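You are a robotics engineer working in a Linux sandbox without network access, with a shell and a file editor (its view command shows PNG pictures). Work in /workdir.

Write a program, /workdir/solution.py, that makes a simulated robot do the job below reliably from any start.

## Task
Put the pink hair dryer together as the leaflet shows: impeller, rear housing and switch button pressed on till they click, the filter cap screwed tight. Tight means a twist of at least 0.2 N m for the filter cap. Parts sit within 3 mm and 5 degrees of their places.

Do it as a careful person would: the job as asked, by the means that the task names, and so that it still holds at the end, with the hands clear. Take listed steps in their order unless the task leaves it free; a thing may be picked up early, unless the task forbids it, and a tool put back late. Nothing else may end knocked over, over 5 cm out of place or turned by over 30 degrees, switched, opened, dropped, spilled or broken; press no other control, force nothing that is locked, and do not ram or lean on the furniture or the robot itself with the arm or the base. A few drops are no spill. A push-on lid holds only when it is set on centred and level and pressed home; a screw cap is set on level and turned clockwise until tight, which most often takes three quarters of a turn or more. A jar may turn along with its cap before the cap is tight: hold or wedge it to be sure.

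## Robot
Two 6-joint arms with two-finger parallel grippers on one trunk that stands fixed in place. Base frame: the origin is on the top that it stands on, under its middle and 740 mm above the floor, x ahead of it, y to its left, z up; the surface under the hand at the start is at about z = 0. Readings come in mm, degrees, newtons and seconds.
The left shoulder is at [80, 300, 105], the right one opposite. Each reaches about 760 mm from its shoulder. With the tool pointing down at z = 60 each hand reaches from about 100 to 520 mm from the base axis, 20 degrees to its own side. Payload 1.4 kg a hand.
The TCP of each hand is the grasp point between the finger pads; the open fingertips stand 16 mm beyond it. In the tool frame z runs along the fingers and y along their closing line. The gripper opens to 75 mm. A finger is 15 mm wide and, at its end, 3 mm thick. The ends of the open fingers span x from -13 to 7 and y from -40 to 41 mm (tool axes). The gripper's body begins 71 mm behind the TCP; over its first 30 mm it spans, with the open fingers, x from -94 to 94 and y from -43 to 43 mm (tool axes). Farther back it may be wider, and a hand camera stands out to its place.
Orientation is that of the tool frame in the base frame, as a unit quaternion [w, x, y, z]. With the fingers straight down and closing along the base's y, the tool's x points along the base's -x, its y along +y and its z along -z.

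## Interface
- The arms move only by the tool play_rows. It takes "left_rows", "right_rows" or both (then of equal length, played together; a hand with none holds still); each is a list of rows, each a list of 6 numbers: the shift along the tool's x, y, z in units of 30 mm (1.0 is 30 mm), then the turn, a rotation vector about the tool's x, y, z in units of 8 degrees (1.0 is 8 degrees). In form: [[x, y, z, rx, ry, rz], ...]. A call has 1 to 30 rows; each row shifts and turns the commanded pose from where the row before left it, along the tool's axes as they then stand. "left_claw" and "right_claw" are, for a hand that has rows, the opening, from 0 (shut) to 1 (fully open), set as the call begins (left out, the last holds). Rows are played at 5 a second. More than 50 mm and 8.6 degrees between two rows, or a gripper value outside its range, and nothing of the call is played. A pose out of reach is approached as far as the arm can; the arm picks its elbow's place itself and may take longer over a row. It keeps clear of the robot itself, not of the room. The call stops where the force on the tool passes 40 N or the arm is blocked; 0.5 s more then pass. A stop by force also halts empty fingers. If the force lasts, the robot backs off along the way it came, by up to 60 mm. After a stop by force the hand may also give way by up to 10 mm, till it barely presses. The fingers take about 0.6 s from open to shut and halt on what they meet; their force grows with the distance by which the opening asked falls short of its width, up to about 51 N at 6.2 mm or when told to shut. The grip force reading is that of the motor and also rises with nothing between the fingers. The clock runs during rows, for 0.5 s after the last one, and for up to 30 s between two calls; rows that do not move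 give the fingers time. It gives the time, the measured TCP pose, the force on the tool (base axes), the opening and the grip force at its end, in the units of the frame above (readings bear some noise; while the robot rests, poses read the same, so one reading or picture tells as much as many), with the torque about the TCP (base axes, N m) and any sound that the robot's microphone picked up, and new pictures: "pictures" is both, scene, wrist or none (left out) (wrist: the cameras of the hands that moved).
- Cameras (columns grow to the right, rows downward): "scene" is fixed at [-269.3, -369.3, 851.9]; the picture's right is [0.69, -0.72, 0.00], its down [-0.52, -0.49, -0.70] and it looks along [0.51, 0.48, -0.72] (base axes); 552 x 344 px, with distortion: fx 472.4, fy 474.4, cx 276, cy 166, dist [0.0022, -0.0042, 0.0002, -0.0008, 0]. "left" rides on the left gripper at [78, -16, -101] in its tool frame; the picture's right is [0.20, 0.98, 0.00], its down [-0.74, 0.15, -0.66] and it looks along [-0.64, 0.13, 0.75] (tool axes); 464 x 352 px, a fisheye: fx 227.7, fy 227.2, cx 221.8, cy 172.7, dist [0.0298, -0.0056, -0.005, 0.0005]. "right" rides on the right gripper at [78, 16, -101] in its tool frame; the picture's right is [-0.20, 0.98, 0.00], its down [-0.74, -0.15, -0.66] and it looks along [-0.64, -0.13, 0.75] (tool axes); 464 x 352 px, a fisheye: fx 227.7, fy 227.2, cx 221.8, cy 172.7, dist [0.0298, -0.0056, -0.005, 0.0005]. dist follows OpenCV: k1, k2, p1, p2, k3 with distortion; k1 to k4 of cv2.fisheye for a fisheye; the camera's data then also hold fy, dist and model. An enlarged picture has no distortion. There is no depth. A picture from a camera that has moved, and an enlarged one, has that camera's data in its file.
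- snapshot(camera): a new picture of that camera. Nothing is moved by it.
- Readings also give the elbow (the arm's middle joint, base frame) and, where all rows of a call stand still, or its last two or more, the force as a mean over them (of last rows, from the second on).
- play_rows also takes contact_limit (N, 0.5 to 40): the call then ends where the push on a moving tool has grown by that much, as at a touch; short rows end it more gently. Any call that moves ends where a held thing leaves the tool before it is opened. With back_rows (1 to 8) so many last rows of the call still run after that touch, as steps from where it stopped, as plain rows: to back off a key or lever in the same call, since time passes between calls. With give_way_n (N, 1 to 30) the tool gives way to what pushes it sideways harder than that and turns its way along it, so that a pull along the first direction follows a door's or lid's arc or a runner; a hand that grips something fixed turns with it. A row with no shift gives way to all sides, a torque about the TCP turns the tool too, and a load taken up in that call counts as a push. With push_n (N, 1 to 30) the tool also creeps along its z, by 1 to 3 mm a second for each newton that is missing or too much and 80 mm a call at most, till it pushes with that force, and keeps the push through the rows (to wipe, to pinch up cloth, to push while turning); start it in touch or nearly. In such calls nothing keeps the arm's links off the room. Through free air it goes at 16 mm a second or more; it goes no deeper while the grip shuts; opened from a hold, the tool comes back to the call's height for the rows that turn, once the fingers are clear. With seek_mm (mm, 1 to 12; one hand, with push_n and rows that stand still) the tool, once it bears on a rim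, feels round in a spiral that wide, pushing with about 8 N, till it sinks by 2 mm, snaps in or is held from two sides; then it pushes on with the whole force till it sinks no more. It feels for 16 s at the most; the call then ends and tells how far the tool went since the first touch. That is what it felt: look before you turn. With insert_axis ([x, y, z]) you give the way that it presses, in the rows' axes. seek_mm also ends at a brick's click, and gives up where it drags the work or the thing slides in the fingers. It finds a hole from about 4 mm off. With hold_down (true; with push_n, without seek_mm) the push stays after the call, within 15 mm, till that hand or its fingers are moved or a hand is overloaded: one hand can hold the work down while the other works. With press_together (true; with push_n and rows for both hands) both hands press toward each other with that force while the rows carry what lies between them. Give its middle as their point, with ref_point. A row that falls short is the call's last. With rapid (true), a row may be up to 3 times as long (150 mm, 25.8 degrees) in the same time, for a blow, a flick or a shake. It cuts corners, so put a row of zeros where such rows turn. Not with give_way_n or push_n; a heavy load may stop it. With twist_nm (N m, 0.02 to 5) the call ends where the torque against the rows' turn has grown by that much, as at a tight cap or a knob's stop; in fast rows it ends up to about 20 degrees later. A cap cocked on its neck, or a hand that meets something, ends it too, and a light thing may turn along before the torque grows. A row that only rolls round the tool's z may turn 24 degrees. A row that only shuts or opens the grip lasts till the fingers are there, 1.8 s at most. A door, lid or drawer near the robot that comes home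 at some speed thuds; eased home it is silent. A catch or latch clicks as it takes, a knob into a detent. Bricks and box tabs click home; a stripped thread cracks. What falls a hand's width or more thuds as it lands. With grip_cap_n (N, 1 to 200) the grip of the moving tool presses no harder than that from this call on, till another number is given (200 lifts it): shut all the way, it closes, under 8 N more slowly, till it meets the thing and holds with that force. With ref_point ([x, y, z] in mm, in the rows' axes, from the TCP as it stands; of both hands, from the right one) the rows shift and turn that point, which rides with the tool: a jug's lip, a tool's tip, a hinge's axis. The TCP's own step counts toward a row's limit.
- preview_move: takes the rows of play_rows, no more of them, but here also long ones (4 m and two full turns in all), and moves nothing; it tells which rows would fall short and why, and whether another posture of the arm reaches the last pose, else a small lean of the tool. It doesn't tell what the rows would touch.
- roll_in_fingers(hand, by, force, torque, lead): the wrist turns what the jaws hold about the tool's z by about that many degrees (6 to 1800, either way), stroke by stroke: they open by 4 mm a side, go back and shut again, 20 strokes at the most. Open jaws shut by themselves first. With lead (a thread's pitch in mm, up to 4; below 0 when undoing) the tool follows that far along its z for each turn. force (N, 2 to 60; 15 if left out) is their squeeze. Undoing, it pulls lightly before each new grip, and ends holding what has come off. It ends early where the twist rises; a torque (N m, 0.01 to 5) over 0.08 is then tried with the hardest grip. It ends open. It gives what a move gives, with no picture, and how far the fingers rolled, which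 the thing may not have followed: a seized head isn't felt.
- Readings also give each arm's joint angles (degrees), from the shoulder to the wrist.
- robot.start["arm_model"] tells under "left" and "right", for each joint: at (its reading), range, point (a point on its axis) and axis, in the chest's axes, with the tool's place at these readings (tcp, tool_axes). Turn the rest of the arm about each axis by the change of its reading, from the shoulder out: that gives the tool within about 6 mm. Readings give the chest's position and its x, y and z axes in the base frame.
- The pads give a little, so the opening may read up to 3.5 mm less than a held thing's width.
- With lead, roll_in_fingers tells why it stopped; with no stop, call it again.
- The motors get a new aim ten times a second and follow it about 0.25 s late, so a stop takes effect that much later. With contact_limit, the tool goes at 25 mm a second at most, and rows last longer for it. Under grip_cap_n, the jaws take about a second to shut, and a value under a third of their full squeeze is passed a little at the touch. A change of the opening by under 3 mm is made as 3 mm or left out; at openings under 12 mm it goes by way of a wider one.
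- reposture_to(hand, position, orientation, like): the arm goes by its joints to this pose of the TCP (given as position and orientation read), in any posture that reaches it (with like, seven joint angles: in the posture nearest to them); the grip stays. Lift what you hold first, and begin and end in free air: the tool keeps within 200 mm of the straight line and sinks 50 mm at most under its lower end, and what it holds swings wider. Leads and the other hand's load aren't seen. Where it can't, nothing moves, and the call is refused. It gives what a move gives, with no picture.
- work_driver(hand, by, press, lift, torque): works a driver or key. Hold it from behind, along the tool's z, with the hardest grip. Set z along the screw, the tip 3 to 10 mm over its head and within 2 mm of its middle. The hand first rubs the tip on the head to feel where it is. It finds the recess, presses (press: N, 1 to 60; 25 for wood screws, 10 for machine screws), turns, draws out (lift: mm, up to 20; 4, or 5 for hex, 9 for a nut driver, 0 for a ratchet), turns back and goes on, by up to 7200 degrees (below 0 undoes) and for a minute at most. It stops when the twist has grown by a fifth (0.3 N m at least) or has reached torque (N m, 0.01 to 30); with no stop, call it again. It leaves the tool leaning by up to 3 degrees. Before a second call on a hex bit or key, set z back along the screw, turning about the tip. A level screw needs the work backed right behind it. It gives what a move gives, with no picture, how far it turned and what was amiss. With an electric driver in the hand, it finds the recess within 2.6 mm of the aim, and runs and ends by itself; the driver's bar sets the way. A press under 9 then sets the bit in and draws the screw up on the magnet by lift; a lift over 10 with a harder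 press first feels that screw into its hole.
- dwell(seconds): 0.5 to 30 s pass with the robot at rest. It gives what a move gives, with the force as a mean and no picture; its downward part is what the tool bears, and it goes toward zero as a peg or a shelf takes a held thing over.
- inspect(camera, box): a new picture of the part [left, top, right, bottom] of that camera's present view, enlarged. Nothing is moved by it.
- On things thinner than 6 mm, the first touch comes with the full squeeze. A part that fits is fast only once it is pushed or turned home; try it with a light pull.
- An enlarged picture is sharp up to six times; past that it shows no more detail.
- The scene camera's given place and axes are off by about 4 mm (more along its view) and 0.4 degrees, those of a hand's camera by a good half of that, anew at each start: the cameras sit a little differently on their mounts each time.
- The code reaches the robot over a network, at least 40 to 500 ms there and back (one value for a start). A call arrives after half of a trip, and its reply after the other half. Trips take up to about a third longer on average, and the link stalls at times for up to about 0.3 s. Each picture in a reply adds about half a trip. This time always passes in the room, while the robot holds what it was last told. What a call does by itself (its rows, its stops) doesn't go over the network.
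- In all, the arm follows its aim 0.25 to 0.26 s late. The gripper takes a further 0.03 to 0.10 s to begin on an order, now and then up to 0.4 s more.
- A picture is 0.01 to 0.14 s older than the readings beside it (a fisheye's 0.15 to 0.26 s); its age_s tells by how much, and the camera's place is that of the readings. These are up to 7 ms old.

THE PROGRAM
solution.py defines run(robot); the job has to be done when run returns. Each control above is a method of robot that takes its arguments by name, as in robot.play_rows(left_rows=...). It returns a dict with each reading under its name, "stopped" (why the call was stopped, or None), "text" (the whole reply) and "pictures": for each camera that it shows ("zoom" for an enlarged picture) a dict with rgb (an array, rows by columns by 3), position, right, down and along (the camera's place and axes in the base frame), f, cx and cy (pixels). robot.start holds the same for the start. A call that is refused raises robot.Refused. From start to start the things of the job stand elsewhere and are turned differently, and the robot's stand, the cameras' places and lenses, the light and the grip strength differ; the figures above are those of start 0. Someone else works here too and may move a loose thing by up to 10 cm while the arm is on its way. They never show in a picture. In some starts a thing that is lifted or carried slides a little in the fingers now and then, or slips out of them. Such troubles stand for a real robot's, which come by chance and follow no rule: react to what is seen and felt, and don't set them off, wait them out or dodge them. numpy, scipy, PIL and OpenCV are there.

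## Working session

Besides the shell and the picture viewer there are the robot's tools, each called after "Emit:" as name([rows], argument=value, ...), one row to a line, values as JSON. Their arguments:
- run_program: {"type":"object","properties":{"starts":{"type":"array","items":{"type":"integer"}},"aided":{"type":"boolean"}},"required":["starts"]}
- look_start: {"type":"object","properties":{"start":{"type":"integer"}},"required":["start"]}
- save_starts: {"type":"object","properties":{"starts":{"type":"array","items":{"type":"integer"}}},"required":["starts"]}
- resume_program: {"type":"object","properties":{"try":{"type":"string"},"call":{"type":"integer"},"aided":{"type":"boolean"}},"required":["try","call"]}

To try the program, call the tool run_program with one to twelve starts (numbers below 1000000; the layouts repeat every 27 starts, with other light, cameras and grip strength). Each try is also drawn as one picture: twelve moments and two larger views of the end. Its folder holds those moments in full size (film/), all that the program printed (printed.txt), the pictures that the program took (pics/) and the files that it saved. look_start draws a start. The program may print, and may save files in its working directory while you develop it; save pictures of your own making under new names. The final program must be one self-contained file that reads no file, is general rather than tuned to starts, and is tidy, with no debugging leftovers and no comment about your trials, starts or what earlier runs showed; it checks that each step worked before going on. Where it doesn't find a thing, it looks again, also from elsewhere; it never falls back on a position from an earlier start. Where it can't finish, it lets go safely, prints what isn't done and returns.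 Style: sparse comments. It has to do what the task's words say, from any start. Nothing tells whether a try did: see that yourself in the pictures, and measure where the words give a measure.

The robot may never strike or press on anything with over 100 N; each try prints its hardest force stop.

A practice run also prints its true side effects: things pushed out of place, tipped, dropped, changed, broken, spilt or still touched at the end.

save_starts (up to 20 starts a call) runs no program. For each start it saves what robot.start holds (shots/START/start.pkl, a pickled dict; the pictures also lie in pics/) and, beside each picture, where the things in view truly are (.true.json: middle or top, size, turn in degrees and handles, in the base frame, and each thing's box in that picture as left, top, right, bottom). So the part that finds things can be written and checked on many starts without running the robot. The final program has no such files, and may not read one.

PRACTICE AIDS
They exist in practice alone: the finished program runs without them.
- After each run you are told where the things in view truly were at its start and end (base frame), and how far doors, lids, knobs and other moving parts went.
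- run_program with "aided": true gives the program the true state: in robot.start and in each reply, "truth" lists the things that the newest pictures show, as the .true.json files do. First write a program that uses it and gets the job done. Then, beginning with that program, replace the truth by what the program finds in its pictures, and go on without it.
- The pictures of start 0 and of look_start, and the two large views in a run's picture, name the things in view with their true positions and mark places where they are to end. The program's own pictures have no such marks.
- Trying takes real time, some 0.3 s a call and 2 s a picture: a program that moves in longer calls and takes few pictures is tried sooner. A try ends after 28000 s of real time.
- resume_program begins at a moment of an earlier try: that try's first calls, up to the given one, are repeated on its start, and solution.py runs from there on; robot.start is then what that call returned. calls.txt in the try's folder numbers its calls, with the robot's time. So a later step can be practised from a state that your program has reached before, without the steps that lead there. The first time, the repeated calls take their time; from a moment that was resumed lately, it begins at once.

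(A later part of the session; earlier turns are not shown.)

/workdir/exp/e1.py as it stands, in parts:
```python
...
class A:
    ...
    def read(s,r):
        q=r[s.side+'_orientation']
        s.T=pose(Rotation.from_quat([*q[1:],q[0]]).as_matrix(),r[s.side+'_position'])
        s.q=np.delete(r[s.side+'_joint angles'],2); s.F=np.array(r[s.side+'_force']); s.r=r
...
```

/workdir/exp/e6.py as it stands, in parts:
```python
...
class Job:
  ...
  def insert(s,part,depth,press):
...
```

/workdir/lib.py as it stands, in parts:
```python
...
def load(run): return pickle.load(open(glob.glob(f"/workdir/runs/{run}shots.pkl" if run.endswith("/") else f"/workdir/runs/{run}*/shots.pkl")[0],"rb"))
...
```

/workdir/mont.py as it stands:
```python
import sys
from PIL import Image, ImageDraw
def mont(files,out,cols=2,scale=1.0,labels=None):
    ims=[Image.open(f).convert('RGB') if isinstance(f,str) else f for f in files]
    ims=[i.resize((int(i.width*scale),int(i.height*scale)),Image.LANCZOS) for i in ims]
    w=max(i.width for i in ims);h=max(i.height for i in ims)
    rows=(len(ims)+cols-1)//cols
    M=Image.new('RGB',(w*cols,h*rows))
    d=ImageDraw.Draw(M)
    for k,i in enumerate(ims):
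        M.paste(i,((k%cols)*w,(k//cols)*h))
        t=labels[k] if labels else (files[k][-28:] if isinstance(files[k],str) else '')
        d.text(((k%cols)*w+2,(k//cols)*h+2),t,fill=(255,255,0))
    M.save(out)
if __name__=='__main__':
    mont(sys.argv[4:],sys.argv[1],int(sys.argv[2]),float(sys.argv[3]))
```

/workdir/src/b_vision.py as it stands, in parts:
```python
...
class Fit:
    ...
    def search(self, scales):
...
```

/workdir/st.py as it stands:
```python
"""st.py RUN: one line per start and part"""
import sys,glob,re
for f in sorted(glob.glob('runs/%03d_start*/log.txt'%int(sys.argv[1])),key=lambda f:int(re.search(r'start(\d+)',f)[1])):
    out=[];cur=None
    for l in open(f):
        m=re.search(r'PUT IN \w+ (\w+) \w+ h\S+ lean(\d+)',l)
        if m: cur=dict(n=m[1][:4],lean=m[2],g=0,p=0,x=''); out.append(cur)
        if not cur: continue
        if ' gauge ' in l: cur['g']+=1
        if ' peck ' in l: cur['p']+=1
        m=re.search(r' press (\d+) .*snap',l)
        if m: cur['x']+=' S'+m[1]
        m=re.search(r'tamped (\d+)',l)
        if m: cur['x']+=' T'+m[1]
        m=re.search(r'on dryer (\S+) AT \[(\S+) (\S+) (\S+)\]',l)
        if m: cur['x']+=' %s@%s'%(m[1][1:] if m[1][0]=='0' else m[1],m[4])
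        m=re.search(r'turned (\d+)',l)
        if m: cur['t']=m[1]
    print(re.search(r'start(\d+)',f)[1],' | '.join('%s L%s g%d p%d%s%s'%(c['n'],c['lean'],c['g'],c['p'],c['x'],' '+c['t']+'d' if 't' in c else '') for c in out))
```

Emit:
run_program(starts=[3,6,7,10,5,0,4,38,36,39,30,34], aided=true)

```text
start 3: the program ran to its end; ended at 1049 s after 791 calls; force stops 0; side effects: none; picture: runs/021_start3/film.png
truly, at the start (base frame, mm): mica liner middle [246.0, 149.0, 44.0], turned 84.0 degrees; heater core middle [179.0, 95.0, 43.0], turned 103.0 degrees; dryer motor middle [168.0, -21.0, 37.0], turned 27.0 degrees; lint filter middle [482.0, 178.0, 22.0], turned 87.0 degrees; dryer impeller middle [272.0, -81.0, 21.0], turned -23.0 degrees; rear housing middle [345.0, 199.0, 52.0], turned 71.0 degrees; filter cap middle [670.0, 113.0, 24.0], turned 30.0 degrees; switch button middle [367.0, -111.0, 8.0], turned 33.0 degrees; dryer leaflet middle [390.0, 360.0, 133.0], turned 1.0 degrees; dryer body middle [414.0, 81.0, 55.0], turned 1.0 degrees; dryer board middle [396.0, 96.0, 30.0], turned 1.0 degrees
truly, at the end (base frame, mm): mica liner middle [357.0, 80.0, 56.0], turned 109.0 degrees; lint filter middle [357.0, 80.0, 159.0], turned 67.0 degrees; rear housing middle [357.0, 80.0, 124.0], turned 51.0 degrees; filter cap middle [357.0, 80.0, 161.0], turned 26.0 degrees; switch button middle [442.0, 82.0, 82.0], turned 144.0 degrees; dryer body middle [415.0, 81.0, 55.0], turned 1.0 degrees; dryer leaflet middle [390.0, 360.0, 133.0], turned 1.0 degrees; dryer board middle [396.0, 96.0, 30.0], turned 1.0 degrees
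The hair dryer is put together.

start 6: the program ran to its end; ended at 931 s after 721 calls; force stops 0; side effects: none; picture: runs/021_start6/film.png
truly, at the start (base frame, mm): mica liner middle [248.0, 205.0, 44.0], turned 76.0 degrees; heater core middle [479.0, 364.0, 43.0], turned -22.0 degrees; dryer motor middle [469.0, 197.0, 37.0], turned 121.0 degrees; lint filter middle [262.0, -134.0, 22.0], turned -162.0 degrees; dryer impeller middle [682.0, 204.0, 22.0], turned -77.0 degrees; rear housing middle [344.0, -33.0, 52.0], turned -28.0 degrees; filter cap middle [127.0, -24.0, 20.0], turned 108.0 degrees; switch button middle [354.0, 295.0, 22.0], turned -172.0 degrees; dryer body middle [347.0, 133.0, 55.0], turned -139.0 degrees; dryer board middle [370.0, 133.0, 30.0], turned -139.0 degrees; dryer leaflet middle [543.0, -68.0, 133.0], turned -139.0 degrees
truly, at the end (base frame, mm): mica liner middle [390.0, 169.0, 56.0], turned 86.0 degrees; heater core middle [390.0, 168.0, 55.0], turned -59.0 degrees; dryer motor middle [391.0, 169.0, 109.0], turned 57.0 degrees; lint filter middle [391.0, 169.0, 159.0], turned -124.0 degrees; dryer impeller middle [390.0, 169.0, 133.0], turned -90.0 degrees; rear housing middle [391.0, 169.0, 124.0], turned -4.0 degrees; filter cap middle [391.0, 169.0, 161.0], turned -168.0 degrees; switch button middle [326.0, 114.0, 82.0], turned 154.0 degrees; dryer body middle [347.0, 132.0, 55.0], turned -139.0 degrees; dryer board middle [370.0, 133.0, 30.0], turned -139.0 degrees
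Trouble: out of the left arm's reach.
The hair dryer is put together.

start 7: the program ran to its end; ended at 856 s after 684 calls; force stops 0; side effects: none; picture: runs/021_start7/film.png
truly, at the start (base frame, mm): mica liner middle [152.0, -201.0, 44.0], turned -139.0 degrees; heater core middle [89.0, 29.0, 21.0], turned 59.0 degrees; dryer motor middle [103.0, -99.0, 37.0], turned 54.0 degrees; lint filter middle [341.0, -43.0, 22.0], turned 6.0 degrees; dryer impeller middle [336.0, -281.0, 25.0], turned -71.0 degrees; rear housing middle [477.0, -130.0, 52.0], turned -39.0 degrees; filter cap middle [544.0, -223.0, 24.0], turned -155.0 degrees; switch button middle [251.0, -125.0, 22.0], turned 110.0 degrees; dryer body middle [364.0, -186.0, 55.0], turned -39.0 degrees; dryer board middle [360.0, -163.0, 30.0], turned -39.0 degrees; dryer leaflet middle [518.0, 51.0, 133.0], turned -39.0 degrees
truly, at the end (base frame, mm): lint filter middle [319.0, -150.0, 159.0], turned 33.0 degrees; rear housing middle [319.0, -149.0, 124.0], turned -57.0 degrees; filter cap middle [319.0, -149.0, 161.0], turned -112.0 degrees; switch button middle [385.0, -203.0, 82.0], turned -170.0 degrees; dryer body middle [364.0, -186.0, 55.0], turned -40.0 degrees; dryer board middle [360.0, -163.0, 30.0], turned -39.0 degrees
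Trouble: the left arm stopped: left hand out of reach, approached as far as the arm can: row 1 (row 1: the arm would meet the robot's body; short by 13.0 mm and 1.0 degrees).
The hair dryer is put together.

start 10: the program ran to its end; ended at 1434 s after 1024 calls; force stops 0; side effects: none; picture: runs/021_start10/film.png
truly, at the start (base frame, mm): mica liner middle [173.0, 33.0, 44.0], turned -47.0 degrees; heater core middle [131.0, 158.0, 43.0], turned -98.0 degrees; dryer motor middle [269.0, 73.0, 37.0], turned 74.0 degrees; lint filter middle [680.0, 203.0, 17.0], turned 126.0 degrees; dryer impeller middle [286.0, 172.0, 25.0], turned 149.0 degrees; rear housing middle [485.0, 200.0, 52.0], turned -47.0 degrees; filter cap middle [571.0, 71.0, 24.0], turned -123.0 degrees; switch button middle [433.0, -32.0, 22.0], turned 3.0 degrees; dryer leaflet middle [388.0, 362.0, 133.0], turned 2.0 degrees; dryer body middle [416.0, 83.0, 55.0], turned 2.0 degrees; dryer board middle [398.0, 97.0, 30.0], turned 2.0 degrees
truly, at the end (base frame, mm): dryer motor middle [359.0, 81.0, 109.0], turned 84.0 degrees; lint filter middle [360.0, 82.0, 159.0], turned -69.0 degrees; dryer impeller middle [360.0, 82.0, 133.0], turned 141.0 degrees; rear housing middle [359.0, 81.0, 124.0], turned -69.0 degrees; filter cap middle [359.0, 81.0, 161.0], turned -115.0 degrees; switch button middle [444.0, 84.0, 82.0], turned -47.0 degrees; dryer body middle [417.0, 83.0, 55.0], turned 2.0 degrees; dryer board middle [398.0, 97.0, 30.0], turned 2.0 degrees; dryer leaflet middle [388.0, 362.0, 133.0], turned 2.0 degrees
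Trouble: the mica liner is no longer where it was.
Trouble: the mica liner does not go in.
The hair dryer is put together.

start 5: the program ran to its end; ended at 927 s after 747 calls; force stops 0; side effects: none; picture: runs/021_start5/film.png
truly, at the start (base frame, mm): mica liner middle [633.0, 270.0, 44.0], turned 36.0 degrees; heater core middle [424.0, 268.0, 43.0], turned -65.0 degrees; dryer motor middle [518.0, 266.0, 37.0], turned -31.0 degrees; lint filter middle [414.0, 134.0, 22.0], turned 64.0 degrees; dryer impeller middle [539.0, 376.0, 20.0], turned 131.0 degrees; rear housing middle [131.0, -37.0, 47.0], turned 45.0 degrees; filter cap middle [204.0, -75.0, 24.0], turned 53.0 degrees; switch button middle [142.0, 92.0, 22.0], turned 128.0 degrees; dryer body middle [326.0, 161.0, 55.0], turned -133.0 degrees; dryer board middle [349.0, 164.0, 30.0], turned -133.0 degrees; dryer leaflet middle [550.0, -14.0, 133.0], turned -132.0 degrees
truly, at the end (base frame, mm): mica liner middle [366.0, 202.0, 56.0], turned 17.0 degrees; heater core middle [367.0, 204.0, 55.0], turned -82.0 degrees; dryer motor middle [365.0, 202.0, 109.0], turned -35.0 degrees; lint filter middle [365.0, 203.0, 159.0], turned 60.0 degrees; dryer impeller middle [366.0, 202.0, 133.0], turned 80.0 degrees; rear housing middle [365.0, 202.0, 124.0], turned 146.0 degrees; filter cap middle [365.0, 202.0, 161.0], turned 110.0 degrees; switch button middle [307.0, 140.0, 82.0], turned 146.0 degrees; dryer body middle [326.0, 160.0, 55.0], turned -133.0 degrees; dryer board middle [349.0, 164.0, 30.0], turned -133.0 degrees
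The hair dryer is put together.

start 0: the program ran to its end; ended at 788 s after 652 calls; force stops 0; side effects: none; picture: runs/021_start0/film.png
truly, at the start (base frame, mm): mica liner middle [291.0, 229.0, 44.0], turned -167.0 degrees; heater core middle [419.0, 418.0, 22.0], turned 8.0 degrees; dryer motor middle [138.0, 96.0, 37.0], turned 136.0 degrees; lint filter middle [262.0, -185.0, 18.0], turned -46.0 degrees; dryer impeller middle [144.0, 180.0, 25.0], turned 166.0 degrees; rear housing middle [382.0, 30.0, 52.0], turned 85.0 degrees; filter cap middle [389.0, -171.0, 24.0], turned 158.0 degrees; switch button middle [128.0, -23.0, 22.0], turned 6.0 degrees; dryer body middle [281.0, 79.0, 55.0], turned -94.0 degrees; dryer board middle [297.0, 96.0, 30.0], turned -94.0 degrees; dryer leaflet middle [561.0, 79.0, 133.0], turned -94.0 degrees
truly, at the end (base frame, mm): mica liner middle [284.0, 136.0, 56.0], turned 173.0 degrees; heater core middle [284.0, 135.0, 55.0], turned -32.0 degrees; lint filter middle [284.0, 136.0, 159.0], turned 125.0 degrees; rear housing middle [285.0, 136.0, 124.0], turned 78.0 degrees; filter cap middle [285.0, 136.0, 161.0], turned -179.0 degrees; switch button middle [279.0, 51.0, 82.0], turned 73.0 degrees; dryer body middle [281.0, 78.0, 55.0], turned -94.0 degrees; dryer board middle [297.0, 96.0, 30.0], turned -94.0 degrees
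The hair dryer is put together.

start 4: the program ran to its end; ended at 907 s after 779 calls; force stops 0; side effects: none; picture: runs/021_start4/film.png
truly, at the start (base frame, mm): mica liner middle [87.0, 40.0, 25.0], turned 55.0 degrees; heater core middle [268.0, -159.0, 43.0], turned 164.0 degrees; dryer motor middle [278.0, -42.0, 37.0], turned 2.0 degrees; lint filter middle [650.0, -205.0, 22.0], turned 34.0 degrees; dryer impeller middle [177.0, -85.0, 25.0], turned 134.0 degrees; rear housing middle [480.0, -49.0, 52.0], turned 92.0 degrees; filter cap middle [585.0, -138.0, 24.0], turned 129.0 degrees; switch button middle [308.0, -197.0, 22.0], turned -155.0 degrees; dryer body middle [394.0, -129.0, 55.0], turned -38.0 degrees; dryer board middle [389.0, -106.0, 30.0], turned -38.0 degrees; dryer leaflet middle [542.0, 114.0, 133.0], turned -38.0 degrees
truly, at the end (base frame, mm): dryer motor middle [348.0, -94.0, 109.0], turned -7.0 degrees; lint filter middle [348.0, -93.0, 159.0], turned 53.0 degrees; rear housing middle [348.0, -93.0, 124.0], turned 83.0 degrees; filter cap middle [348.0, -93.0, 161.0], turned 180.0 degrees; switch button middle [415.0, -146.0, 82.0], turned -101.0 degrees; dryer body middle [394.0, -129.0, 55.0], turned -38.0 degrees; dryer board middle [389.0, -106.0, 30.0], turned -38.0 degrees
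Trouble: the mica liner is no longer where it was.
Trouble: out of the right arm's reach.
The hair dryer is put together.

start 38: the program ran to its end; ended at 1013 s after 665 calls; force stops 0; side effects: none; picture: runs/021_start38/film.png
truly, at the start (base frame, mm): mica liner middle [696.0, 226.0, 26.0], turned -99.0 degrees; heater core middle [407.0, 418.0, 43.0], turned -125.0 degrees; dryer motor middle [316.0, 258.0, 37.0], turned 21.0 degrees; lint filter middle [198.0, -100.0, 17.0], turned 101.0 degrees; dryer impeller middle [481.0, 361.0, 25.0], turned 108.0 degrees; rear housing middle [455.0, 116.0, 52.0], turned -128.0 degrees; filter cap middle [179.0, 16.0, 24.0], turned 168.0 degrees; switch button middle [433.0, 244.0, 22.0], turned 130.0 degrees; dryer body middle [329.0, 145.0, 55.0], turned -133.0 degrees; dryer board middle [352.0, 148.0, 30.0], turned -133.0 degrees; dryer leaflet middle [549.0, -35.0, 133.0], turned -132.0 degrees
truly, at the end (base frame, mm): mica liner middle [369.0, 188.0, 56.0], turned 25.0 degrees; heater core middle [369.0, 189.0, 55.0], turned -177.0 degrees; dryer motor middle [369.0, 187.0, 109.0], turned 16.0 degrees; lint filter middle [368.0, 188.0, 159.0], turned 135.0 degrees; dryer impeller middle [370.0, 187.0, 133.0], turned 73.0 degrees; rear housing middle [369.0, 188.0, 124.0], turned -134.0 degrees; filter cap middle [369.0, 188.0, 161.0], turned -154.0 degrees; switch button middle [311.0, 126.0, 82.0], turned 156.0 degrees; dryer body middle [329.0, 145.0, 55.0], turned -133.0 degrees; dryer board middle [352.0, 148.0, 30.0], turned -133.0 degrees
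The hair dryer is put together.

start 36: the program ran to its end; ended at 1342 s after 969 calls; force stops 0; side effects: none; picture: runs/021_start36/film.png
truly, at the start (base frame, mm): mica liner middle [323.0, -168.0, 44.0], turned -70.0 degrees; heater core middle [150.0, -11.0, 43.0], turned 49.0 degrees; dryer motor middle [237.0, -20.0, 37.0], turned -124.0 degrees; lint filter middle [670.0, -205.0, 22.0], turned 33.0 degrees; dryer impeller middle [399.0, -223.0, 25.0], turned 54.0 degrees; rear housing middle [476.0, -40.0, 52.0], turned 77.0 degrees; filter cap middle [629.0, -127.0, 24.0], turned -28.0 degrees; switch button middle [310.0, -75.0, 22.0], turned 110.0 degrees; dryer body middle [426.0, -121.0, 55.0], turned -41.0 degrees; dryer board middle [423.0, -98.0, 30.0], turned -41.0 degrees; dryer leaflet middle [595.0, 102.0, 133.0], turned -41.0 degrees
truly, at the end (base frame, mm): dryer motor middle [382.0, -83.0, 109.0], turned -154.0 degrees; lint filter middle [382.0, -83.0, 159.0], turned 36.0 degrees; rear housing middle [382.0, -83.0, 124.0], turned 49.0 degrees; filter cap middle [382.0, -83.0, 161.0], turned -40.0 degrees; switch button middle [447.0, -138.0, 82.0], turned 147.0 degrees; dryer body middle [426.0, -121.0, 55.0], turned -40.0 degrees; dryer board middle [423.0, -98.0, 30.0], turned -41.0 degrees
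Trouble: the mica liner does not go in.
The hair dryer is put together.

start 39: the program ran to its end; ended at 766 s after 603 calls; force stops 0; side effects: none; picture: runs/021_start39/film.png
truly, at the start (base frame, mm): mica liner middle [356.0, 66.0, 44.0], turned -142.0 degrees; heater core middle [147.0, -27.0, 43.0], turned 57.0 degrees; dryer motor middle [170.0, 40.0, 37.0], turned 142.0 degrees; lint filter middle [590.0, -173.0, 22.0], turned -29.0 degrees; dryer impeller middle [259.0, 11.0, 25.0], turned -165.0 degrees; rear housing middle [501.0, -84.0, 52.0], turned -39.0 degrees; filter cap middle [494.0, -233.0, 24.0], turned 63.0 degrees; switch button middle [236.0, -61.0, 22.0], turned -71.0 degrees; dryer body middle [388.0, -140.0, 55.0], turned -39.0 degrees; dryer board middle [384.0, -118.0, 30.0], turned -39.0 degrees; dryer leaflet middle [551.0, 88.0, 133.0], turned -39.0 degrees
truly, at the end (base frame, mm): mica liner middle [343.0, -105.0, 56.0], turned -151.0 degrees; lint filter middle [343.0, -105.0, 159.0], turned 20.0 degrees; dryer impeller middle [343.0, -104.0, 133.0], turned 168.0 degrees; rear housing middle [343.0, -105.0, 124.0], turned -35.0 degrees; filter cap middle [343.0, -105.0, 161.0], turned 157.0 degrees; switch button middle [410.0, -158.0, 82.0], turned -79.0 degrees; dryer body middle [388.0, -141.0, 55.0], turned -38.0 degrees; dryer board middle [384.0, -118.0, 30.0], turned -39.0 degrees
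The hair dryer is put together.

start 30: the program ran to its end; ended at 986 s after 729 calls; force stops 0; side effects: none; picture: runs/021_start30/film.png
truly, at the start (base frame, mm): mica liner middle [246.0, 149.0, 44.0], turned 84.0 degrees; heater core middle [179.0, 95.0, 43.0], turned 103.0 degrees; dryer motor middle [168.0, -21.0, 37.0], turned 27.0 degrees; lint filter middle [482.0, 178.0, 22.0], turned 87.0 degrees; dryer impeller middle [272.0, -81.0, 21.0], turned -23.0 degrees; rear housing middle [345.0, 199.0, 52.0], turned 71.0 degrees; filter cap middle [670.0, 113.0, 24.0], turned 30.0 degrees; switch button middle [367.0, -111.0, 8.0], turned 33.0 degrees; dryer leaflet middle [390.0, 360.0, 133.0], turned 1.0 degrees; dryer body middle [414.0, 81.0, 55.0], turned 1.0 degrees; dryer board middle [396.0, 96.0, 30.0], turned 1.0 degrees
truly, at the end (base frame, mm): mica liner middle [356.0, 80.0, 56.0], turned 109.0 degrees; lint filter middle [356.0, 81.0, 159.0], turned 65.0 degrees; dryer impeller middle [357.0, 79.0, 133.0], turned 23.0 degrees; rear housing middle [357.0, 80.0, 124.0], turned 50.0 degrees; filter cap middle [357.0, 80.0, 161.0], turned 8.0 degrees; switch button middle [442.0, 82.0, 82.0], turned 122.0 degrees; dryer body middle [414.0, 81.0, 55.0], turned 1.0 degrees; dryer leaflet middle [390.0, 360.0, 133.0], turned 1.0 degrees; dryer board middle [396.0, 96.0, 30.0], turned 1.0 degrees
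Trouble: the dryer motor is no longer where it was.
Trouble: no hand can take the dryer impeller where it lies.
The hair dryer is put together.

start 34: the program ran to its end; ended at 918 s after 721 calls; force stops 0; side effects: none; picture: runs/021_start34/film.png
truly, at the start (base frame, mm): mica liner middle [152.0, -201.0, 44.0], turned -139.0 degrees; heater core middle [89.0, 29.0, 21.0], turned 59.0 degrees; dryer motor middle [103.0, -99.0, 37.0], turned 54.0 degrees; lint filter middle [341.0, -43.0, 22.0], turned 6.0 degrees; dryer impeller middle [336.0, -281.0, 25.0], turned -71.0 degrees; rear housing middle [477.0, -130.0, 52.0], turned -39.0 degrees; filter cap middle [544.0, -223.0, 24.0], turned -155.0 degrees; switch button middle [251.0, -125.0, 22.0], turned 110.0 degrees; dryer body middle [364.0, -186.0, 55.0], turned -39.0 degrees; dryer board middle [360.0, -163.0, 30.0], turned -39.0 degrees; dryer leaflet middle [518.0, 51.0, 133.0], turned -39.0 degrees
truly, at the end (base frame, mm): lint filter middle [319.0, -148.0, 159.0], turned 35.0 degrees; rear housing middle [318.0, -149.0, 124.0], turned -59.0 degrees; filter cap middle [318.0, -149.0, 161.0], turned -110.0 degrees; switch button middle [384.0, -202.0, 82.0], turned -170.0 degrees; dryer body middle [363.0, -185.0, 55.0], turned -39.0 degrees; dryer board middle [360.0, -163.0, 30.0], turned -39.0 degrees
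Trouble: the dryer motor is no longer where it was.
The hair dryer is put together.
```

```bash
cd /workdir && cp -r src old/src_021; python st.py 21 | cut -c1-330; cat mc0.txt | wc -l; grep -c FAIL mc0.txt; grep -E "FAIL|daring" mc0.txt | head -40
```

```text
0 line L25 g5 p1 1.14@12.1 | core L25 g6 p1 1.25@12.6 | moto L24 g5 p1 .88@73.4 | impe L26 g5 p1 S25 .74@108.5 | hous L31 g5 p1 S25 .73@71.5 | filt L26 g5 p1 .77@137.5 | cap L30 g5 p1 .83@141.7 336d | butt L25 g5 p1 S15 .97@59.1
3 line L25 g5 p1 1.23@12.1 | core L24 g5 p1 1.31@12.0 | moto L25 g25 p5 1.00@73.6 | impe L27 g5 p1 S25 .84@107.2 | hous L31 g6 p1 S25 .94@72.0 | filt L27 g4 p1 .69@145.7 T8 .71@137.7 | cap L46 g3 p1 .99@141.8 330d | butt L20 g6 p2 S20 .81@59.1
4 line L25 g5 p1 1.23@12.1 | core L24 g9 p2 1.33@12.4 | moto L24 g5 p1 .97@73.5 | impe L25 g9 p2 S25 .85@107.9 | hous L26 g6 p1 S20 .75@71.8 | filt L26 g9 p2 .78@144.3 T8 .80@137.6 | cap L25 g5 p1 .91@141.7 339d | butt L25 g5 p1 S10 1.02@59.7
5 line L35 g5 p1 1.17@12.5 | core L23 g5 p1 1.33@12.8 | moto L24 g3 p1 .99@73.5 | impe L26 g5 p1 S20 .77@107.7 | hous L30 g6 p1 S25 .85@71.7 | filt L27 g5 p1 .86@137.5 | cap L25 g3 p1 .87@141.7 336d | butt L25 g5 p1 S15 .78@59.3
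6 line L24 g5 p1 1.16@12.2 | core L24 g6 p1 1.25@12.9 | moto L19 g5 p1 .95@73.3 | impe L26 g5 p1 S20 .79@109.5 | hous L30 g4 p1 S15 .79@71.7 | filt L26 g5 p1 .78@145.0 T8 .83@137.6 | cap L25 g5 p1 .70@141.9 336d | butt L35 g5 p1 S10 .87@59.1
7 line L24 g4 p1 1.14@12.0 | core L23 g5 p1 1.24@12.5 | moto L24 g4 p1 .91@73.4 | impe L26 g5 p1 S15 .81@108.9 | hous L31 g6 p1 S20 .75@71.6 | filt L27 g5 p1 .79@137.5 | cap L25 g4 p1 .84@141.5 339d | butt L40 g5 p1 S25 .70@58.5
10 line L25 g39 p8 | line L25 g14 p3 1.23@12.1 | core L24 g11 p2 1.15@12.0 | moto L25 g5 p1 .94@73.6 | impe L27 g5 p1 S20 .79@107.1 | hous L36 g6 p1 S20 .80@72.4 | filt L26 g9 p2 .78@137.7 | cap L30 g4 p1 .90@142.0 336d | butt L25 g4 p1 S10 1.00@60.2
30 line L25 g5 p1 1.23@12.1 | core L24 g11 p2 1.33@12.1 | moto L25 g5 p1 .97@73.6 | impe L27 g5 p1 S20 .89@107.4 | hous L31 g4 p1 S20 .90@71.9 | filt L27 g4 p1 .71@145.6 T8 .79@137.9 | cap L40 g3 p1 .97@142.0 336d | butt L21 g10 p2 S15 .72@57.7
34 line L25 g5 p1 1.19@12.1 | core L23 g5 p1 1.33@12.4 | moto L24 g5 p1 .99@73.5 | impe L26 g4 p1 S15 .90@108.9 | hous L30 g6 p1 S25 .76@72.0 | filt L26 g3 p1 .83@137.8 | cap L25 g8 p2 .86@141.6 336d | butt L40 g5 p1 S20 .75@59.2
36 line L25 g37 p8 | line L24 g28 p6 1.19@12.0 | core L23 g11 p2 1.35@12.3 | moto L24 g5 p1 .95@73.5 | impe L27 g10 p2 S15 .82@108.8 | hous L35 g6 p1 S20 .72@71.5 | filt L46 g5 p1 .77@145.3 T8 .79@139.5 T16 .75@137.5 | cap L40 g3 p1 .90@141.8 339d | butt L45 g3 p1 S20 .78@57.0
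38 line L25 g5 p1 1.22@12.1 | core L23 g4 p1 1.31@12.7 | moto L24 g5 p1 .99@73.5 | impe L26 g5 p1 S20 .76@108.3 | hous L31 g6 p1 S20 .72@72.7 | filt L27 g4 p1 .85@137.5 | cap L25 g4 p1 .86@141.7 339d | butt L40 g5 p1 S20 .96@59.6
39 line L24 g4 p1 1.11@12.0 | core L23 g6 p1 1.21@12.5 | moto L24 g5 p1 .92@73.4 | impe L26 g5 p1 S20 .64@108.4 | hous L26 g4 p1 S20 .64@71.7 | filt L26 g5 p1 .77@144.4 T8 .76@137.8 | cap L25 g5 p1 .85@141.6 336d | butt L25 g5 p1 S15 .95@59.2
53
12
5 button tilt180 [97.  3.] room0 daring move23  329s
4 button tilt89 [ 22. -22.] room16 daring FAIL 0 285s
0 impeller tilt180 [   2. -144.] room68 daring FAIL 73 139s
5 impeller tilt180 [-264.  -29.] room161 daring FAIL 36 151s
5 impeller tilt180 [-134.   -4.] room31 daring FAIL 38 130s
5 housing tilt180 [117.  82.] room37 daring FAIL 0 43s
0 cap tilt0 [11. -3.] room0 daring move12  47s
2 motor tilt121 [-105.   22.] room3 daring FAIL 29 117s
0 housing tilt180 [-33. 118.] room27 daring FAIL 0 57s
2 button tilt180 [ 41. -20.] room12 daring FAIL 0 317s
4 button tilt89 [ 21. -62.] room23 daring move19  328s
5 housing tilt92 [  5. -84.] room2 daring move21  74s
5 motor tilt121 [-161.   56.] room71 daring FAIL 82 201s
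1 motor tilt121 [-175.   -5.] room54 daring FAIL 77 177s
8 impeller tilt180 [-76. -91.] room18 daring FAIL 75 190s
5 button tilt89 [ 20. -36.] room15 daring FAIL 0 279s
```

```bash
cd /workdir && sed -n '/PUT IN mica/,/TROUBLE/p' runs/021_start36/log.txt | grep -E "PUT|witness|gauge|peck" | head -24 | cut -c1-190
```

```text
c54 p36 PUT IN mica liner right h54 lean25 world25 az0 open71 cost0.1
c56 p37   witness 0.86 left [50.1 -40.5 88.5 84.3 91.0 0.75]
c58 p39   gauge 0.54 272.93 [-0.90 -0.74 1.36 0.24 -0.05 0.00] [-2.30 -2.30 -2.50] AT [0.74 -4.03 100.9] [0.18 0.29] TRUE [0 -4 100.0] t1 body t0
c64 p41   gauge 0.58 318.24 [-0.23 0.05 0.01 -0.22 -0.10 -0.01] [1.90 1.10 0.30] AT [0.20 -0.41 83.3] [-0.32 0.28] TRUE [-1 -1 82.0] t0 body t0
c72 p43   gauge 0.58 309.82 [-0.07 -0.04 0.09 0.05 -0.05 0.00] [1.80 2.20 1.00] AT [1.07 -0.91 83.5] [-0.42 0.21] TRUE [0 -2 82.0] t0 body t0
c75 p45   gauge 0.58 318.03 [0.05 -0.06 0.02 -0.06 0.04 0.01] [2.50 0.50 -0.20] AT [-0.23 0.92 83.5] [-0.40 0.28] TRUE [-1 0 82.0] t0 body t0
c76 p45   peck [-0.37 -0.15 0.31] AT [-0.48 1.29 83.6] [-0.40 0.39] TRUE [-1 0 82.0] t0 body t0
c78 p47   gauge 0.55 322.28 [0.17 0.19 -0.56 -0.14 0.16 -0.01] [-0.37 -0.15 0.31] AT [-0.23 0.98 82.9] [-0.21 0.43] TRUE [-1 0 82.0] t0 body t0
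c80 p49   gauge 0.58 309.44 [-0.25 -0.18 0.62 0.13 -0.24 0.01] [-0.37 -0.15 0.31] AT [-0.23 0.92 83.5] [-0.45 0.30] TRUE [-1 0 82.0] t0 body t0
c84 p51   gauge 0.59 314.55 [0.15 -0.07 -0.08 -0.01 0.10 0.01] [1.30 1.40 0.50] AT [-1.77 2.28 84.5] [-0.14 -0.34] TRUE [-3 1 84.0] t0 body t0
c92 p53   gauge 0.59 308.49 [-0.05 0.13 -0.00 0.21 0.04 -0.00] [2.00 0.80 0.60] AT [2.06 -3.20 84.6] [-0.22 -0.43] TRUE [1 -4 84.0] t0 body t0
c100 p55   gauge 0.58 304.24 [-0.06 -0.07 0.10 -0.07 -0.03 0.00] [2.40 2.10 0.60] AT [0.48 -0.95 84.6] [-0.21 -0.36] TRUE [0 -2 84.0] t0 body t0
c101 p55   peck [-0.69 -0.06 0.11] AT [0.20 -0.90 84.3] [-0.20 -0.15] TRUE [0 -2 84.0] t0 body t0
c103 p57   gauge 0.58 315.81 [0.04 0.03 -0.10 0.02 0.02 0.01] [-0.69 -0.06 0.11] AT [0.09 -1.18 83.8] [-0.11 -0.32] TRUE [-1 -2 83.0] t0 body t0
c105 p59   gauge 0.57 318.26 [0.04 -0.02 -0.00 0.02 0.03 0.01] [-0.69 -0.06 0.11] AT [0.10 -1.17 83.7] [-0.09 -0.36] TRUE [-1 -2 83.0] t0 body t0
c109 p61   gauge 0.58 312.26 [0.03 0.06 -0.03 -0.02 0.02 0.00] [-1.10 -0.10 -1.20] AT [0.77 -1.92 84.4] [-0.45 -0.04] TRUE [0 -3 83.0] t0 body t0
c112 p63   gauge 0.59 314.14 [0.06 -0.08 -0.03 -0.20 -0.11 0.00] [2.40 1.40 1.60] AT [-1.35 2.83 85.2] [-0.61 -0.26] TRUE [-3 2 84.0] t1 body t0
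c120 p65   gauge 0.58 311.74 [-0.28 0.03 0.15 0.12 -0.09 -0.01] [0.50 1.40 -0.20] AT [0.99 -0.99 84.7] [-0.62 -0.07] TRUE [0 -2 84.0] t0 body t0
c121 p65   peck [-1.37 -0.62 -0.91] AT [1.18 -0.53 85.3] [-0.70 0.04] TRUE [0 -2 84.0] t0 body t0
c123 p67   gauge 0.60 304.84 [-0.13 0.03 0.05 -0.01 -0.15 -0.00] [-1.37 -0.62 -0.91] AT [0.94 -0.97 84.8] [-0.68 0.03] TRUE [0 -2 84.0] t0 body t0
c125 p69   gauge 0.59 311.61 [-0.03 -0.04 0.06 0.00 0.03 0.01] [-1.37 -0.62 -0.91] AT [0.95 -1.00 84.7] [-0.65 0.04] TRUE [0 -2 84.0] t0 body t0
c133 p71   gauge 0.60 315.47 [-0.03 0.02 -0.02 -0.06 -0.05 -0.00] [3.50 0.80 0.60] AT [0.26 0.31 84.9] [-0.61 -0.26] TRUE [-1 -1 84.0] t1 body t0
c134 p71   peck [-0.17 -0.11 0.21] AT [0.48 0.32 84.7] [-0.67 -0.09] TRUE [-1 -1 84.0] t1 body t0
c136 p73   gauge 0.60 313.49 [0.01 -0.02 0.02 0.04 0.01 0.01] [-0.17 -0.11 0.21] AT [0.02 0.18 84.4] [-0.53 -0.23] TRUE [-1 -1 83.0] t1 body t0
```

```bash
cd /workdir && sed -n '/PUT IN mica/,/TROUBLE/p' runs/021_start36/log.txt | sed -n '6,64p' | grep -v focus | cut -c1-100; cat > /tmp/q.py <<'E'
import sys; sys.path.insert(0,'/workdir')
from lib import *
for s in (0,3,4,5,6,7,10,30,34,36,38,39):
    d=load('021_start%d/'%s); 
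    print(s,*[[a['band'] for a in d['points'][k][1]['arms']] for k in (-1,)])
d=load('021_start36/')
for i in (39,41,43,45,47,51,55,57):
    a=d['shots'][i]['state']['arms'][1]; print(i,a['q'],a['aim']-a['q'],a['band'],a['way'])
E
python /tmp/q.py | sed 's/array//g'
```

```text
c58 p39   gauge 0.54 272.93 [-0.90 -0.74 1.36 0.24 -0.05 0.00] [-2.30 -2.30 -2.50] AT [0.74 -4.03 10
c59 p39     miss [0.11 -0.15 4.44] 0.99 [0.00 0.00]
c60 p39     short [0.04 -1.01 0.06 -0.07 0.02 0.11] [0.48 0.73 1.03 0.98 0.64 0.70]
c60 p39     miss [0.20 0.18 6.34] 1.01 [0.00 0.00]
c61 p39     miss [-0.19 0.36 1.34] 0.18 [0.00 0.00]
c62 p39     miss [0.08 -0.07 1.15] 0.25 [0.10 0.00]
c64 p41   gauge 0.58 318.24 [-0.23 0.05 0.01 -0.22 -0.10 -0.01] [1.90 1.10 0.30] AT [0.20 -0.41 83.3
c64 p41     miss [0.68 -0.75 1.68] 0.78 [0.00 0.00]
c65 p41     miss [0.41 -0.79 1.59] 0.77 [0.00 0.00]
c66 p41     miss [0.46 -0.88 1.54] 0.75 [0.10 0.20]
c67 p41     miss [-0.48 0.45 1.57] 0.73 [0.00 0.20]
c68 p41     miss [0.01 0.56 1.44] 0.73 [0.00 0.00]
c69 p41     miss [-0.03 -0.56 1.30] 0.67 [0.00 0.00]
c72 p43   gauge 0.58 309.82 [-0.07 -0.04 0.09 0.05 -0.05 0.00] [1.80 2.20 1.00] AT [1.07 -0.91 83.5]
c72 p43     miss [-1.44 1.67 1.50] 0.80 [0.00 0.00]
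c73 p43     miss [-0.13 -0.26 1.24] 0.66 [0.00 0.20]
c75 p45   gauge 0.58 318.03 [0.05 -0.06 0.02 -0.06 0.04 0.01] [2.50 0.50 -0.20] AT [-0.23 0.92 83.5]
c76 p45   peck [-0.37 -0.15 0.31] AT [-0.48 1.29 83.6] [-0.40 0.39] TRUE [-1 0 82.0] t0 body t0
c78 p47   gauge 0.55 322.28 [0.17 0.19 -0.56 -0.14 0.16 -0.01] [-0.37 -0.15 0.31] AT [-0.23 0.98 82.
c80 p49   gauge 0.58 309.44 [-0.25 -0.18 0.62 0.13 -0.24 0.01] [-0.37 -0.15 0.31] AT [-0.23 0.92 83.
c81 p49     miss [-1.66 3.41 0.17] 0.64 [0.00 0.00]
c82 p49     miss [0.24 0.09 -0.33] 0.15 [0.00 0.20]
c84 p51   gauge 0.59 314.55 [0.15 -0.07 -0.08 -0.01 0.10 0.01] [1.30 1.40 0.50] AT [-1.77 2.28 84.5]
c84 p51     miss [3.50 -4.79 -0.10] 0.88 [0.00 0.00]
c85 p51     miss [0.34 -0.48 -0.04] 0.27 [0.00 0.00]
c86 p51     miss [0.47 -0.49 -0.06] 0.37 [0.00 0.00]
c87 p51     miss [0.47 -0.40 -0.08] 0.37 [0.10 0.00]
c88 p51     miss [-0.56 0.62 -0.13] 0.42 [0.00 0.00]
c89 p51     miss [-0.00 0.46 -0.33] 0.45 [0.00 0.00]
c92 p53   gauge 0.59 308.49 [-0.05 0.13 -0.00 0.21 0.04 -0.00] [2.00 0.80 0.60] AT [2.06 -3.20 84.6]
c92 p53     miss [-2.00 3.29 -0.20] 0.62 [0.00 0.00]
c93 p53     miss [-0.39 0.54 -0.68] 0.31 [0.00 0.20]
c94 p53     miss [-0.29 0.53 -0.65] 0.31 [0.10 0.20]
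c95 p53     miss [-0.29 0.52 -0.65] 0.31 [0.19 0.20]
c96 p53     miss [-0.29 0.52 -0.66] 0.31 [0.29 0.20]
c97 p53     miss [0.50 -0.59 -0.75] 0.30 [0.00 0.00]
c100 p55   gauge 0.58 304.24 [-0.06 -0.07 0.10 -0.07 -0.03 0.00] [2.40 2.10 0.60] AT [0.48 -0.95 84.
c101 p55   peck [-0.69 -0.06 0.11] AT [0.20 -0.90 84.3] [-0.20 -0.15] TRUE [0 -2 84.0] t0 body t0
c103 p57   gauge 0.58 315.81 [0.04 0.03 -0.10 0.02 0.02 0.01] [-0.69 -0.06 0.11] AT [0.09 -1.18 83.8
0 [([0.46, 1.01, 1.12, 1.09, 0.86, 0.98]), ([0.3 , 0.65, 0.87, 0.76, 0.59, 0.49])]
3 [([0.35, 1.15, 0.93, 0.83, 0.95, 0.64]), ([0.27, 0.82, 0.91, 0.88, 0.8 , 0.56])]
4 [([0.34, 0.7 , 1.04, 1.09, 0.72, 0.71]), ([0.36, 1.06, 1.23, 1.05, 0.82, 0.78])]
5 [([0.33, 0.97, 1.13, 0.94, 0.64, 0.87]), ([0.42, 0.72, 0.8 , 0.96, 0.81, 0.94])]
6 [([0.38, 0.92, 1.03, 1.3 , 0.86, 0.94]), ([0.37, 0.71, 1.03, 0.98, 0.62, 0.49])]
7 [([0.3 , 0.77, 0.99, 0.83, 0.83, 0.7 ]), ([0.4 , 0.98, 1.06, 1.02, 0.96, 0.83])]
10 [([0.28, 1.35, 1.03, 0.96, 0.71, 0.74]), ([0.43, 0.83, 0.96, 0.87, 0.82, 0.7 ])]
30 [([0.42, 1.29, 0.98, 0.84, 0.97, 0.63]), ([0.3 , 0.77, 1.04, 0.81, 0.9 , 0.63])]
34 [([0.43, 0.69, 0.86, 0.84, 0.76, 0.67]), ([0.43, 0.99, 1.07, 0.96, 0.96, 0.77])]
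36 [([0.4 , 0.82, 0.91, 0.93, 0.7 , 0.64]), ([0.45, 1.22, 1.05, 1.04, 0.87, 0.86])]
38 [([0.42, 0.98, 1.03, 1.04, 1.04, 0.89]), ([0.49, 0.77, 0.82, 0.92, 0.86, 0.63])]
39 [([0.42, 0.72, 1.  , 0.95, 0.81, 0.48]), ([0.47, 0.98, 0.95, 0.99, 0.78, 0.82])]
39 [32.48 15.62 75.99 67.69 91.17  1.92] [ 0.52  0.84 -0.94 -1.06  0.63  0.77] [0.48 0.73 1.03 0.98 0.64 0.7 ] [ 1.  1. -1. -1.  1.  1.]
41 [32.88 14.39 81.71 62.54 91.09  2.09] [ 0.55 -0.4   0.56 -0.55  0.44 -0.43] [0.48 0.76 1.03 0.98 0.64 0.68] [ 1. -1.  1. -1.  1. -1.]
43 [32.45 14.43 81.73 62.45 91.13  2.15] [-0.55 -0.43  0.52 -0.49  0.3  -0.4 ] [0.48 0.76 1.03 0.98 0.64 0.68] [-1. -1.  1. -1.  1. -1.]
45 [33.07 14.37 81.72 62.47 91.08  2.09] [ 0.51 -0.32  0.52 -0.51  0.37 -0.28] [0.48 0.76 1.03 0.98 0.64 0.68] [ 1. -1.  1. -1.  1. -1.]
47 [33.13 14.54 81.58 62.57 91.15  2.05] [ 0.18  1.57  0.65 -0.6   0.25 -0.3 ] [0.48 0.76 1.03 0.98 0.64 0.68] [ 1.  1.  1. -1.  1. -1.]
51 [32.95 14.04 81.98 62.37 90.15  1.86] [ 0.51 -0.32  0.45 -1.02 -0.27 -0.31] [0.48 0.76 1.03 0.98 0.64 0.68] [ 1. -1.  1. -1. -1. -1.]
55 [32.11 14.1  82.   62.3  90.42  1.87] [-0.34 -0.5   0.54 -0.49  0.31 -0.41] [0.48 0.78 1.06 1.01 0.65 0.68] [-1. -1.  1. -1.  1. -1.]
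57 [32.23 14.22 81.96 62.43 90.54  1.91] [-0.36  1.8   0.58 -0.64  0.2  -0.38] [0.48 0.78 1.06 1.01 0.65 0.68] [-1.  1.  1. -1.  1. -1.]
```

```bash
cd /workdir && cat > pk.py <<'E'
"""pk.py RUN [all]: pecks: AT before, kinematic after, gauged after"""
import sys,glob,re
for f in sorted(glob.glob('runs/%03d_start*/log.txt'%int(sys.argv[1]))):
    L=open(f).read().splitlines(); name=''
    at=lambda l:re.search(r'AT (\[.*?\]) (\[.*?\])',l)
    for i,l in enumerate(L):
        if 'PUT IN' in l: name=l.split()[5]
        if ' peck ' in l:
            b=[x for x in L[:i] if ' gauge ' in x][-1]; nxt=[x for x in L[i+1:i+12] if re.search(' gauge | deep | miss ',x)]
            ok=any(' deep ' in x for x in nxt[:3]); a=[x for x in nxt[:2] if ' gauge ' in x][-1]
            if not ok or len(sys.argv)>2: print(re.search(r'start(\d+)',f)[1],name[:4],l.split()[0],at(b)[1],at(l)[1].split()[-1],at(a)[1],at(a)[2],(re.search(r'TRUE \[.*?(\S+)\]',a) or [0,''])[1],'ok'*ok)
E
python pk.py 21 | grep -v '^36 line'; for s in 4 6 7; do grep -B4 TROUBLE runs/021_start$s/log.txt | cut -c1-170| tail -5; done
```

```text
10 line c94 [-0.01 -0.15 84.1] 82.8] [0.07 -0.18 82.5] [-0.16 0.37] 82.0 
10 line c118 [-0.05 0.13 85.4] 83.5] [-0.11 0.16 82.9] [0.02 0.17] 82.0 
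10 line c135 [-0.44 -0.06 84.2] 83.4] [-1.18 0.31 82.9] [-0.26 0.19] 82.0 
10 line c155 [-0.03 0.13 85.7] 84.8] [0.63 -0.37 84.6] [-0.68 0.42] 84.0 
10 line c173 [0.19 0.46 84.5] 81.6] [0.05 0.58 81.5] [0.08 0.25] 81.0 
10 line c198 [-0.23 -0.35 83.5] 82.5] [-0.61 -0.23 82.0] [0.07 0.29] 82.0 
10 line c225 [0.59 2.11 84.9] 83.0] [0.48 2.00 82.2] [-0.21 0.15] 82.0 
10 line c245 [-0.25 0.50 84.3] 83.2] [-0.92 0.82 82.7] [0.48 -0.03] 82.0 
10 line c305 [-0.88 2.66 83.1] 82.9] [-1.59 2.98 82.5] [0.62 -0.21] 82.0 
10 line c333 [2.51 2.78 82.7] 83.0] [2.48 2.83 82.7] [-0.44 0.45] 82.0 
10 core c429 [-0.07 0.87 75.7] 71.7] [-0.10 0.95 71.8] [-0.22 0.34] 72.0 
10 filt c724 [-0.44 0.58 150.4] 147.5] [0.63 -1.41 147.0] [1.60 -0.67] 146.0 
3 moto c177 [0.84 2.34 83.7] 81.0] [0.56 1.19 81.7] [-0.19 0.43] 80.0 
3 moto c199 [0.67 2.04 84.9] 81.5] [0.62 1.46 81.7] [-0.34 -0.35] 80.0 
3 moto c225 [0.73 1.24 84.6] 81.7] [0.87 1.28 81.9] [-0.09 0.17] 80.0 
3 moto c253 [-0.78 -1.47 85.1] 81.5] [-0.78 -1.38 81.8] [-0.07 0.19] 80.0 
3 butt c767 [0.00 0.01 69.8] 67.2] [-0.14 -0.19 67.6] [-0.24 0.20] 68.0 
30 core c136 [-0.35 -1.49 74.9] 70.9] [-0.71 -1.17 71.3] [0.03 -0.15] 72.0 
30 butt c700 [1.70 2.04 69.9] 67.0] [2.41 2.44 67.0] [-0.22 0.22] 68.0 
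34 cap c459 [-0.74 0.37 150.3] 147.5] [-0.89 0.75 147.0] [-0.75 0.05] 146.0 
36 core c431 [1.25 -1.98 74.0] 72.8] [1.73 -2.74 72.1] [-0.90 0.24] 72.0 
36 impe c556 [-0.61 1.15 120.2] 117.2] [-0.70 0.81 116.8] [0.19 -1.21] 117.0 
4 core c198 [-0.54 0.10 73.3] 71.9] [0.29 0.65 72.2] [-0.43 -0.35] 72.0 
4 impe c313 [-0.31 0.49 121.9] 117.5] [-0.08 0.76 118.2] [-0.22 -0.51] 119.0 
4 filt c454 [-1.52 0.57 152.4] 147.2] [-0.72 1.08 147.1] [-1.23 -0.66] 147.0 
c410 p204     miss [6.14 1.21 5.44] 1.65 [0.00 0.00]
c411 p204     miss [-3.66 -0.25 -2.63] 0.86 [0.00 0.00]
c412 p204     miss [-1.36 -0.14 -0.30] 0.28 [0.00 0.00]
c414 p204   closed 41.70 4.50 [-0.80 -0.17 0.00] [3.10 0.47 -0.21] tilt 0/0 err [1.02 3.10 -1.13] old
c414 p204 TROUBLE out of the right arm's reach
c213 p116     short [0.00 -0.73 -0.59 1.82 0.13 -0.20] [0.36 1.29 1.35 1.14 0.81 0.84]
c213 p116     miss [-3.10 1.46 7.91] 0.42 [0.00 0.00]
c214 p116     short [-0.03 -0.59 2.63 -3.37 -0.04 0.10] [0.36 1.34 1.31 1.11 0.82 0.82]
c215 p116   closed 16.60 52.80 [-1.18 -0.18 -0.14] [1.79 -2.92 -5.44] tilt 40/39 err [-0.06 2.02 -1.20] old
c215 p116 TROUBLE out of the left arm's reach
c133 p79 -- checkpoint t=184 cpu=75 real=482
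c133 p79 FETCH heater core False (6.62 left h54 lean-35 world52 az2 open40 cost0.9 [138.5 66.2 0.00] [0.00 0.00 1.00] left h54 lean-35 world35 az85 open40 cost1.6)
c135 p80    sight left 0.65 70.73 2.58 [-0.52 1.88 -3.80 0.46 0.04 0.08]
c138 p83    look 1.04 (0.67 0.34 0.64) [0.20 0.13 -0.56 -1.98 -1.15 -0.09] tilt 87/90 err [-0.07 -1.23 0.98]
c139 p83 TROUBLE the left arm stopped: left hand out of reach, approached as far as the arm can: row 1 (row 1: the arm would meet the robot's body; short by 13.0 mm and 1
```

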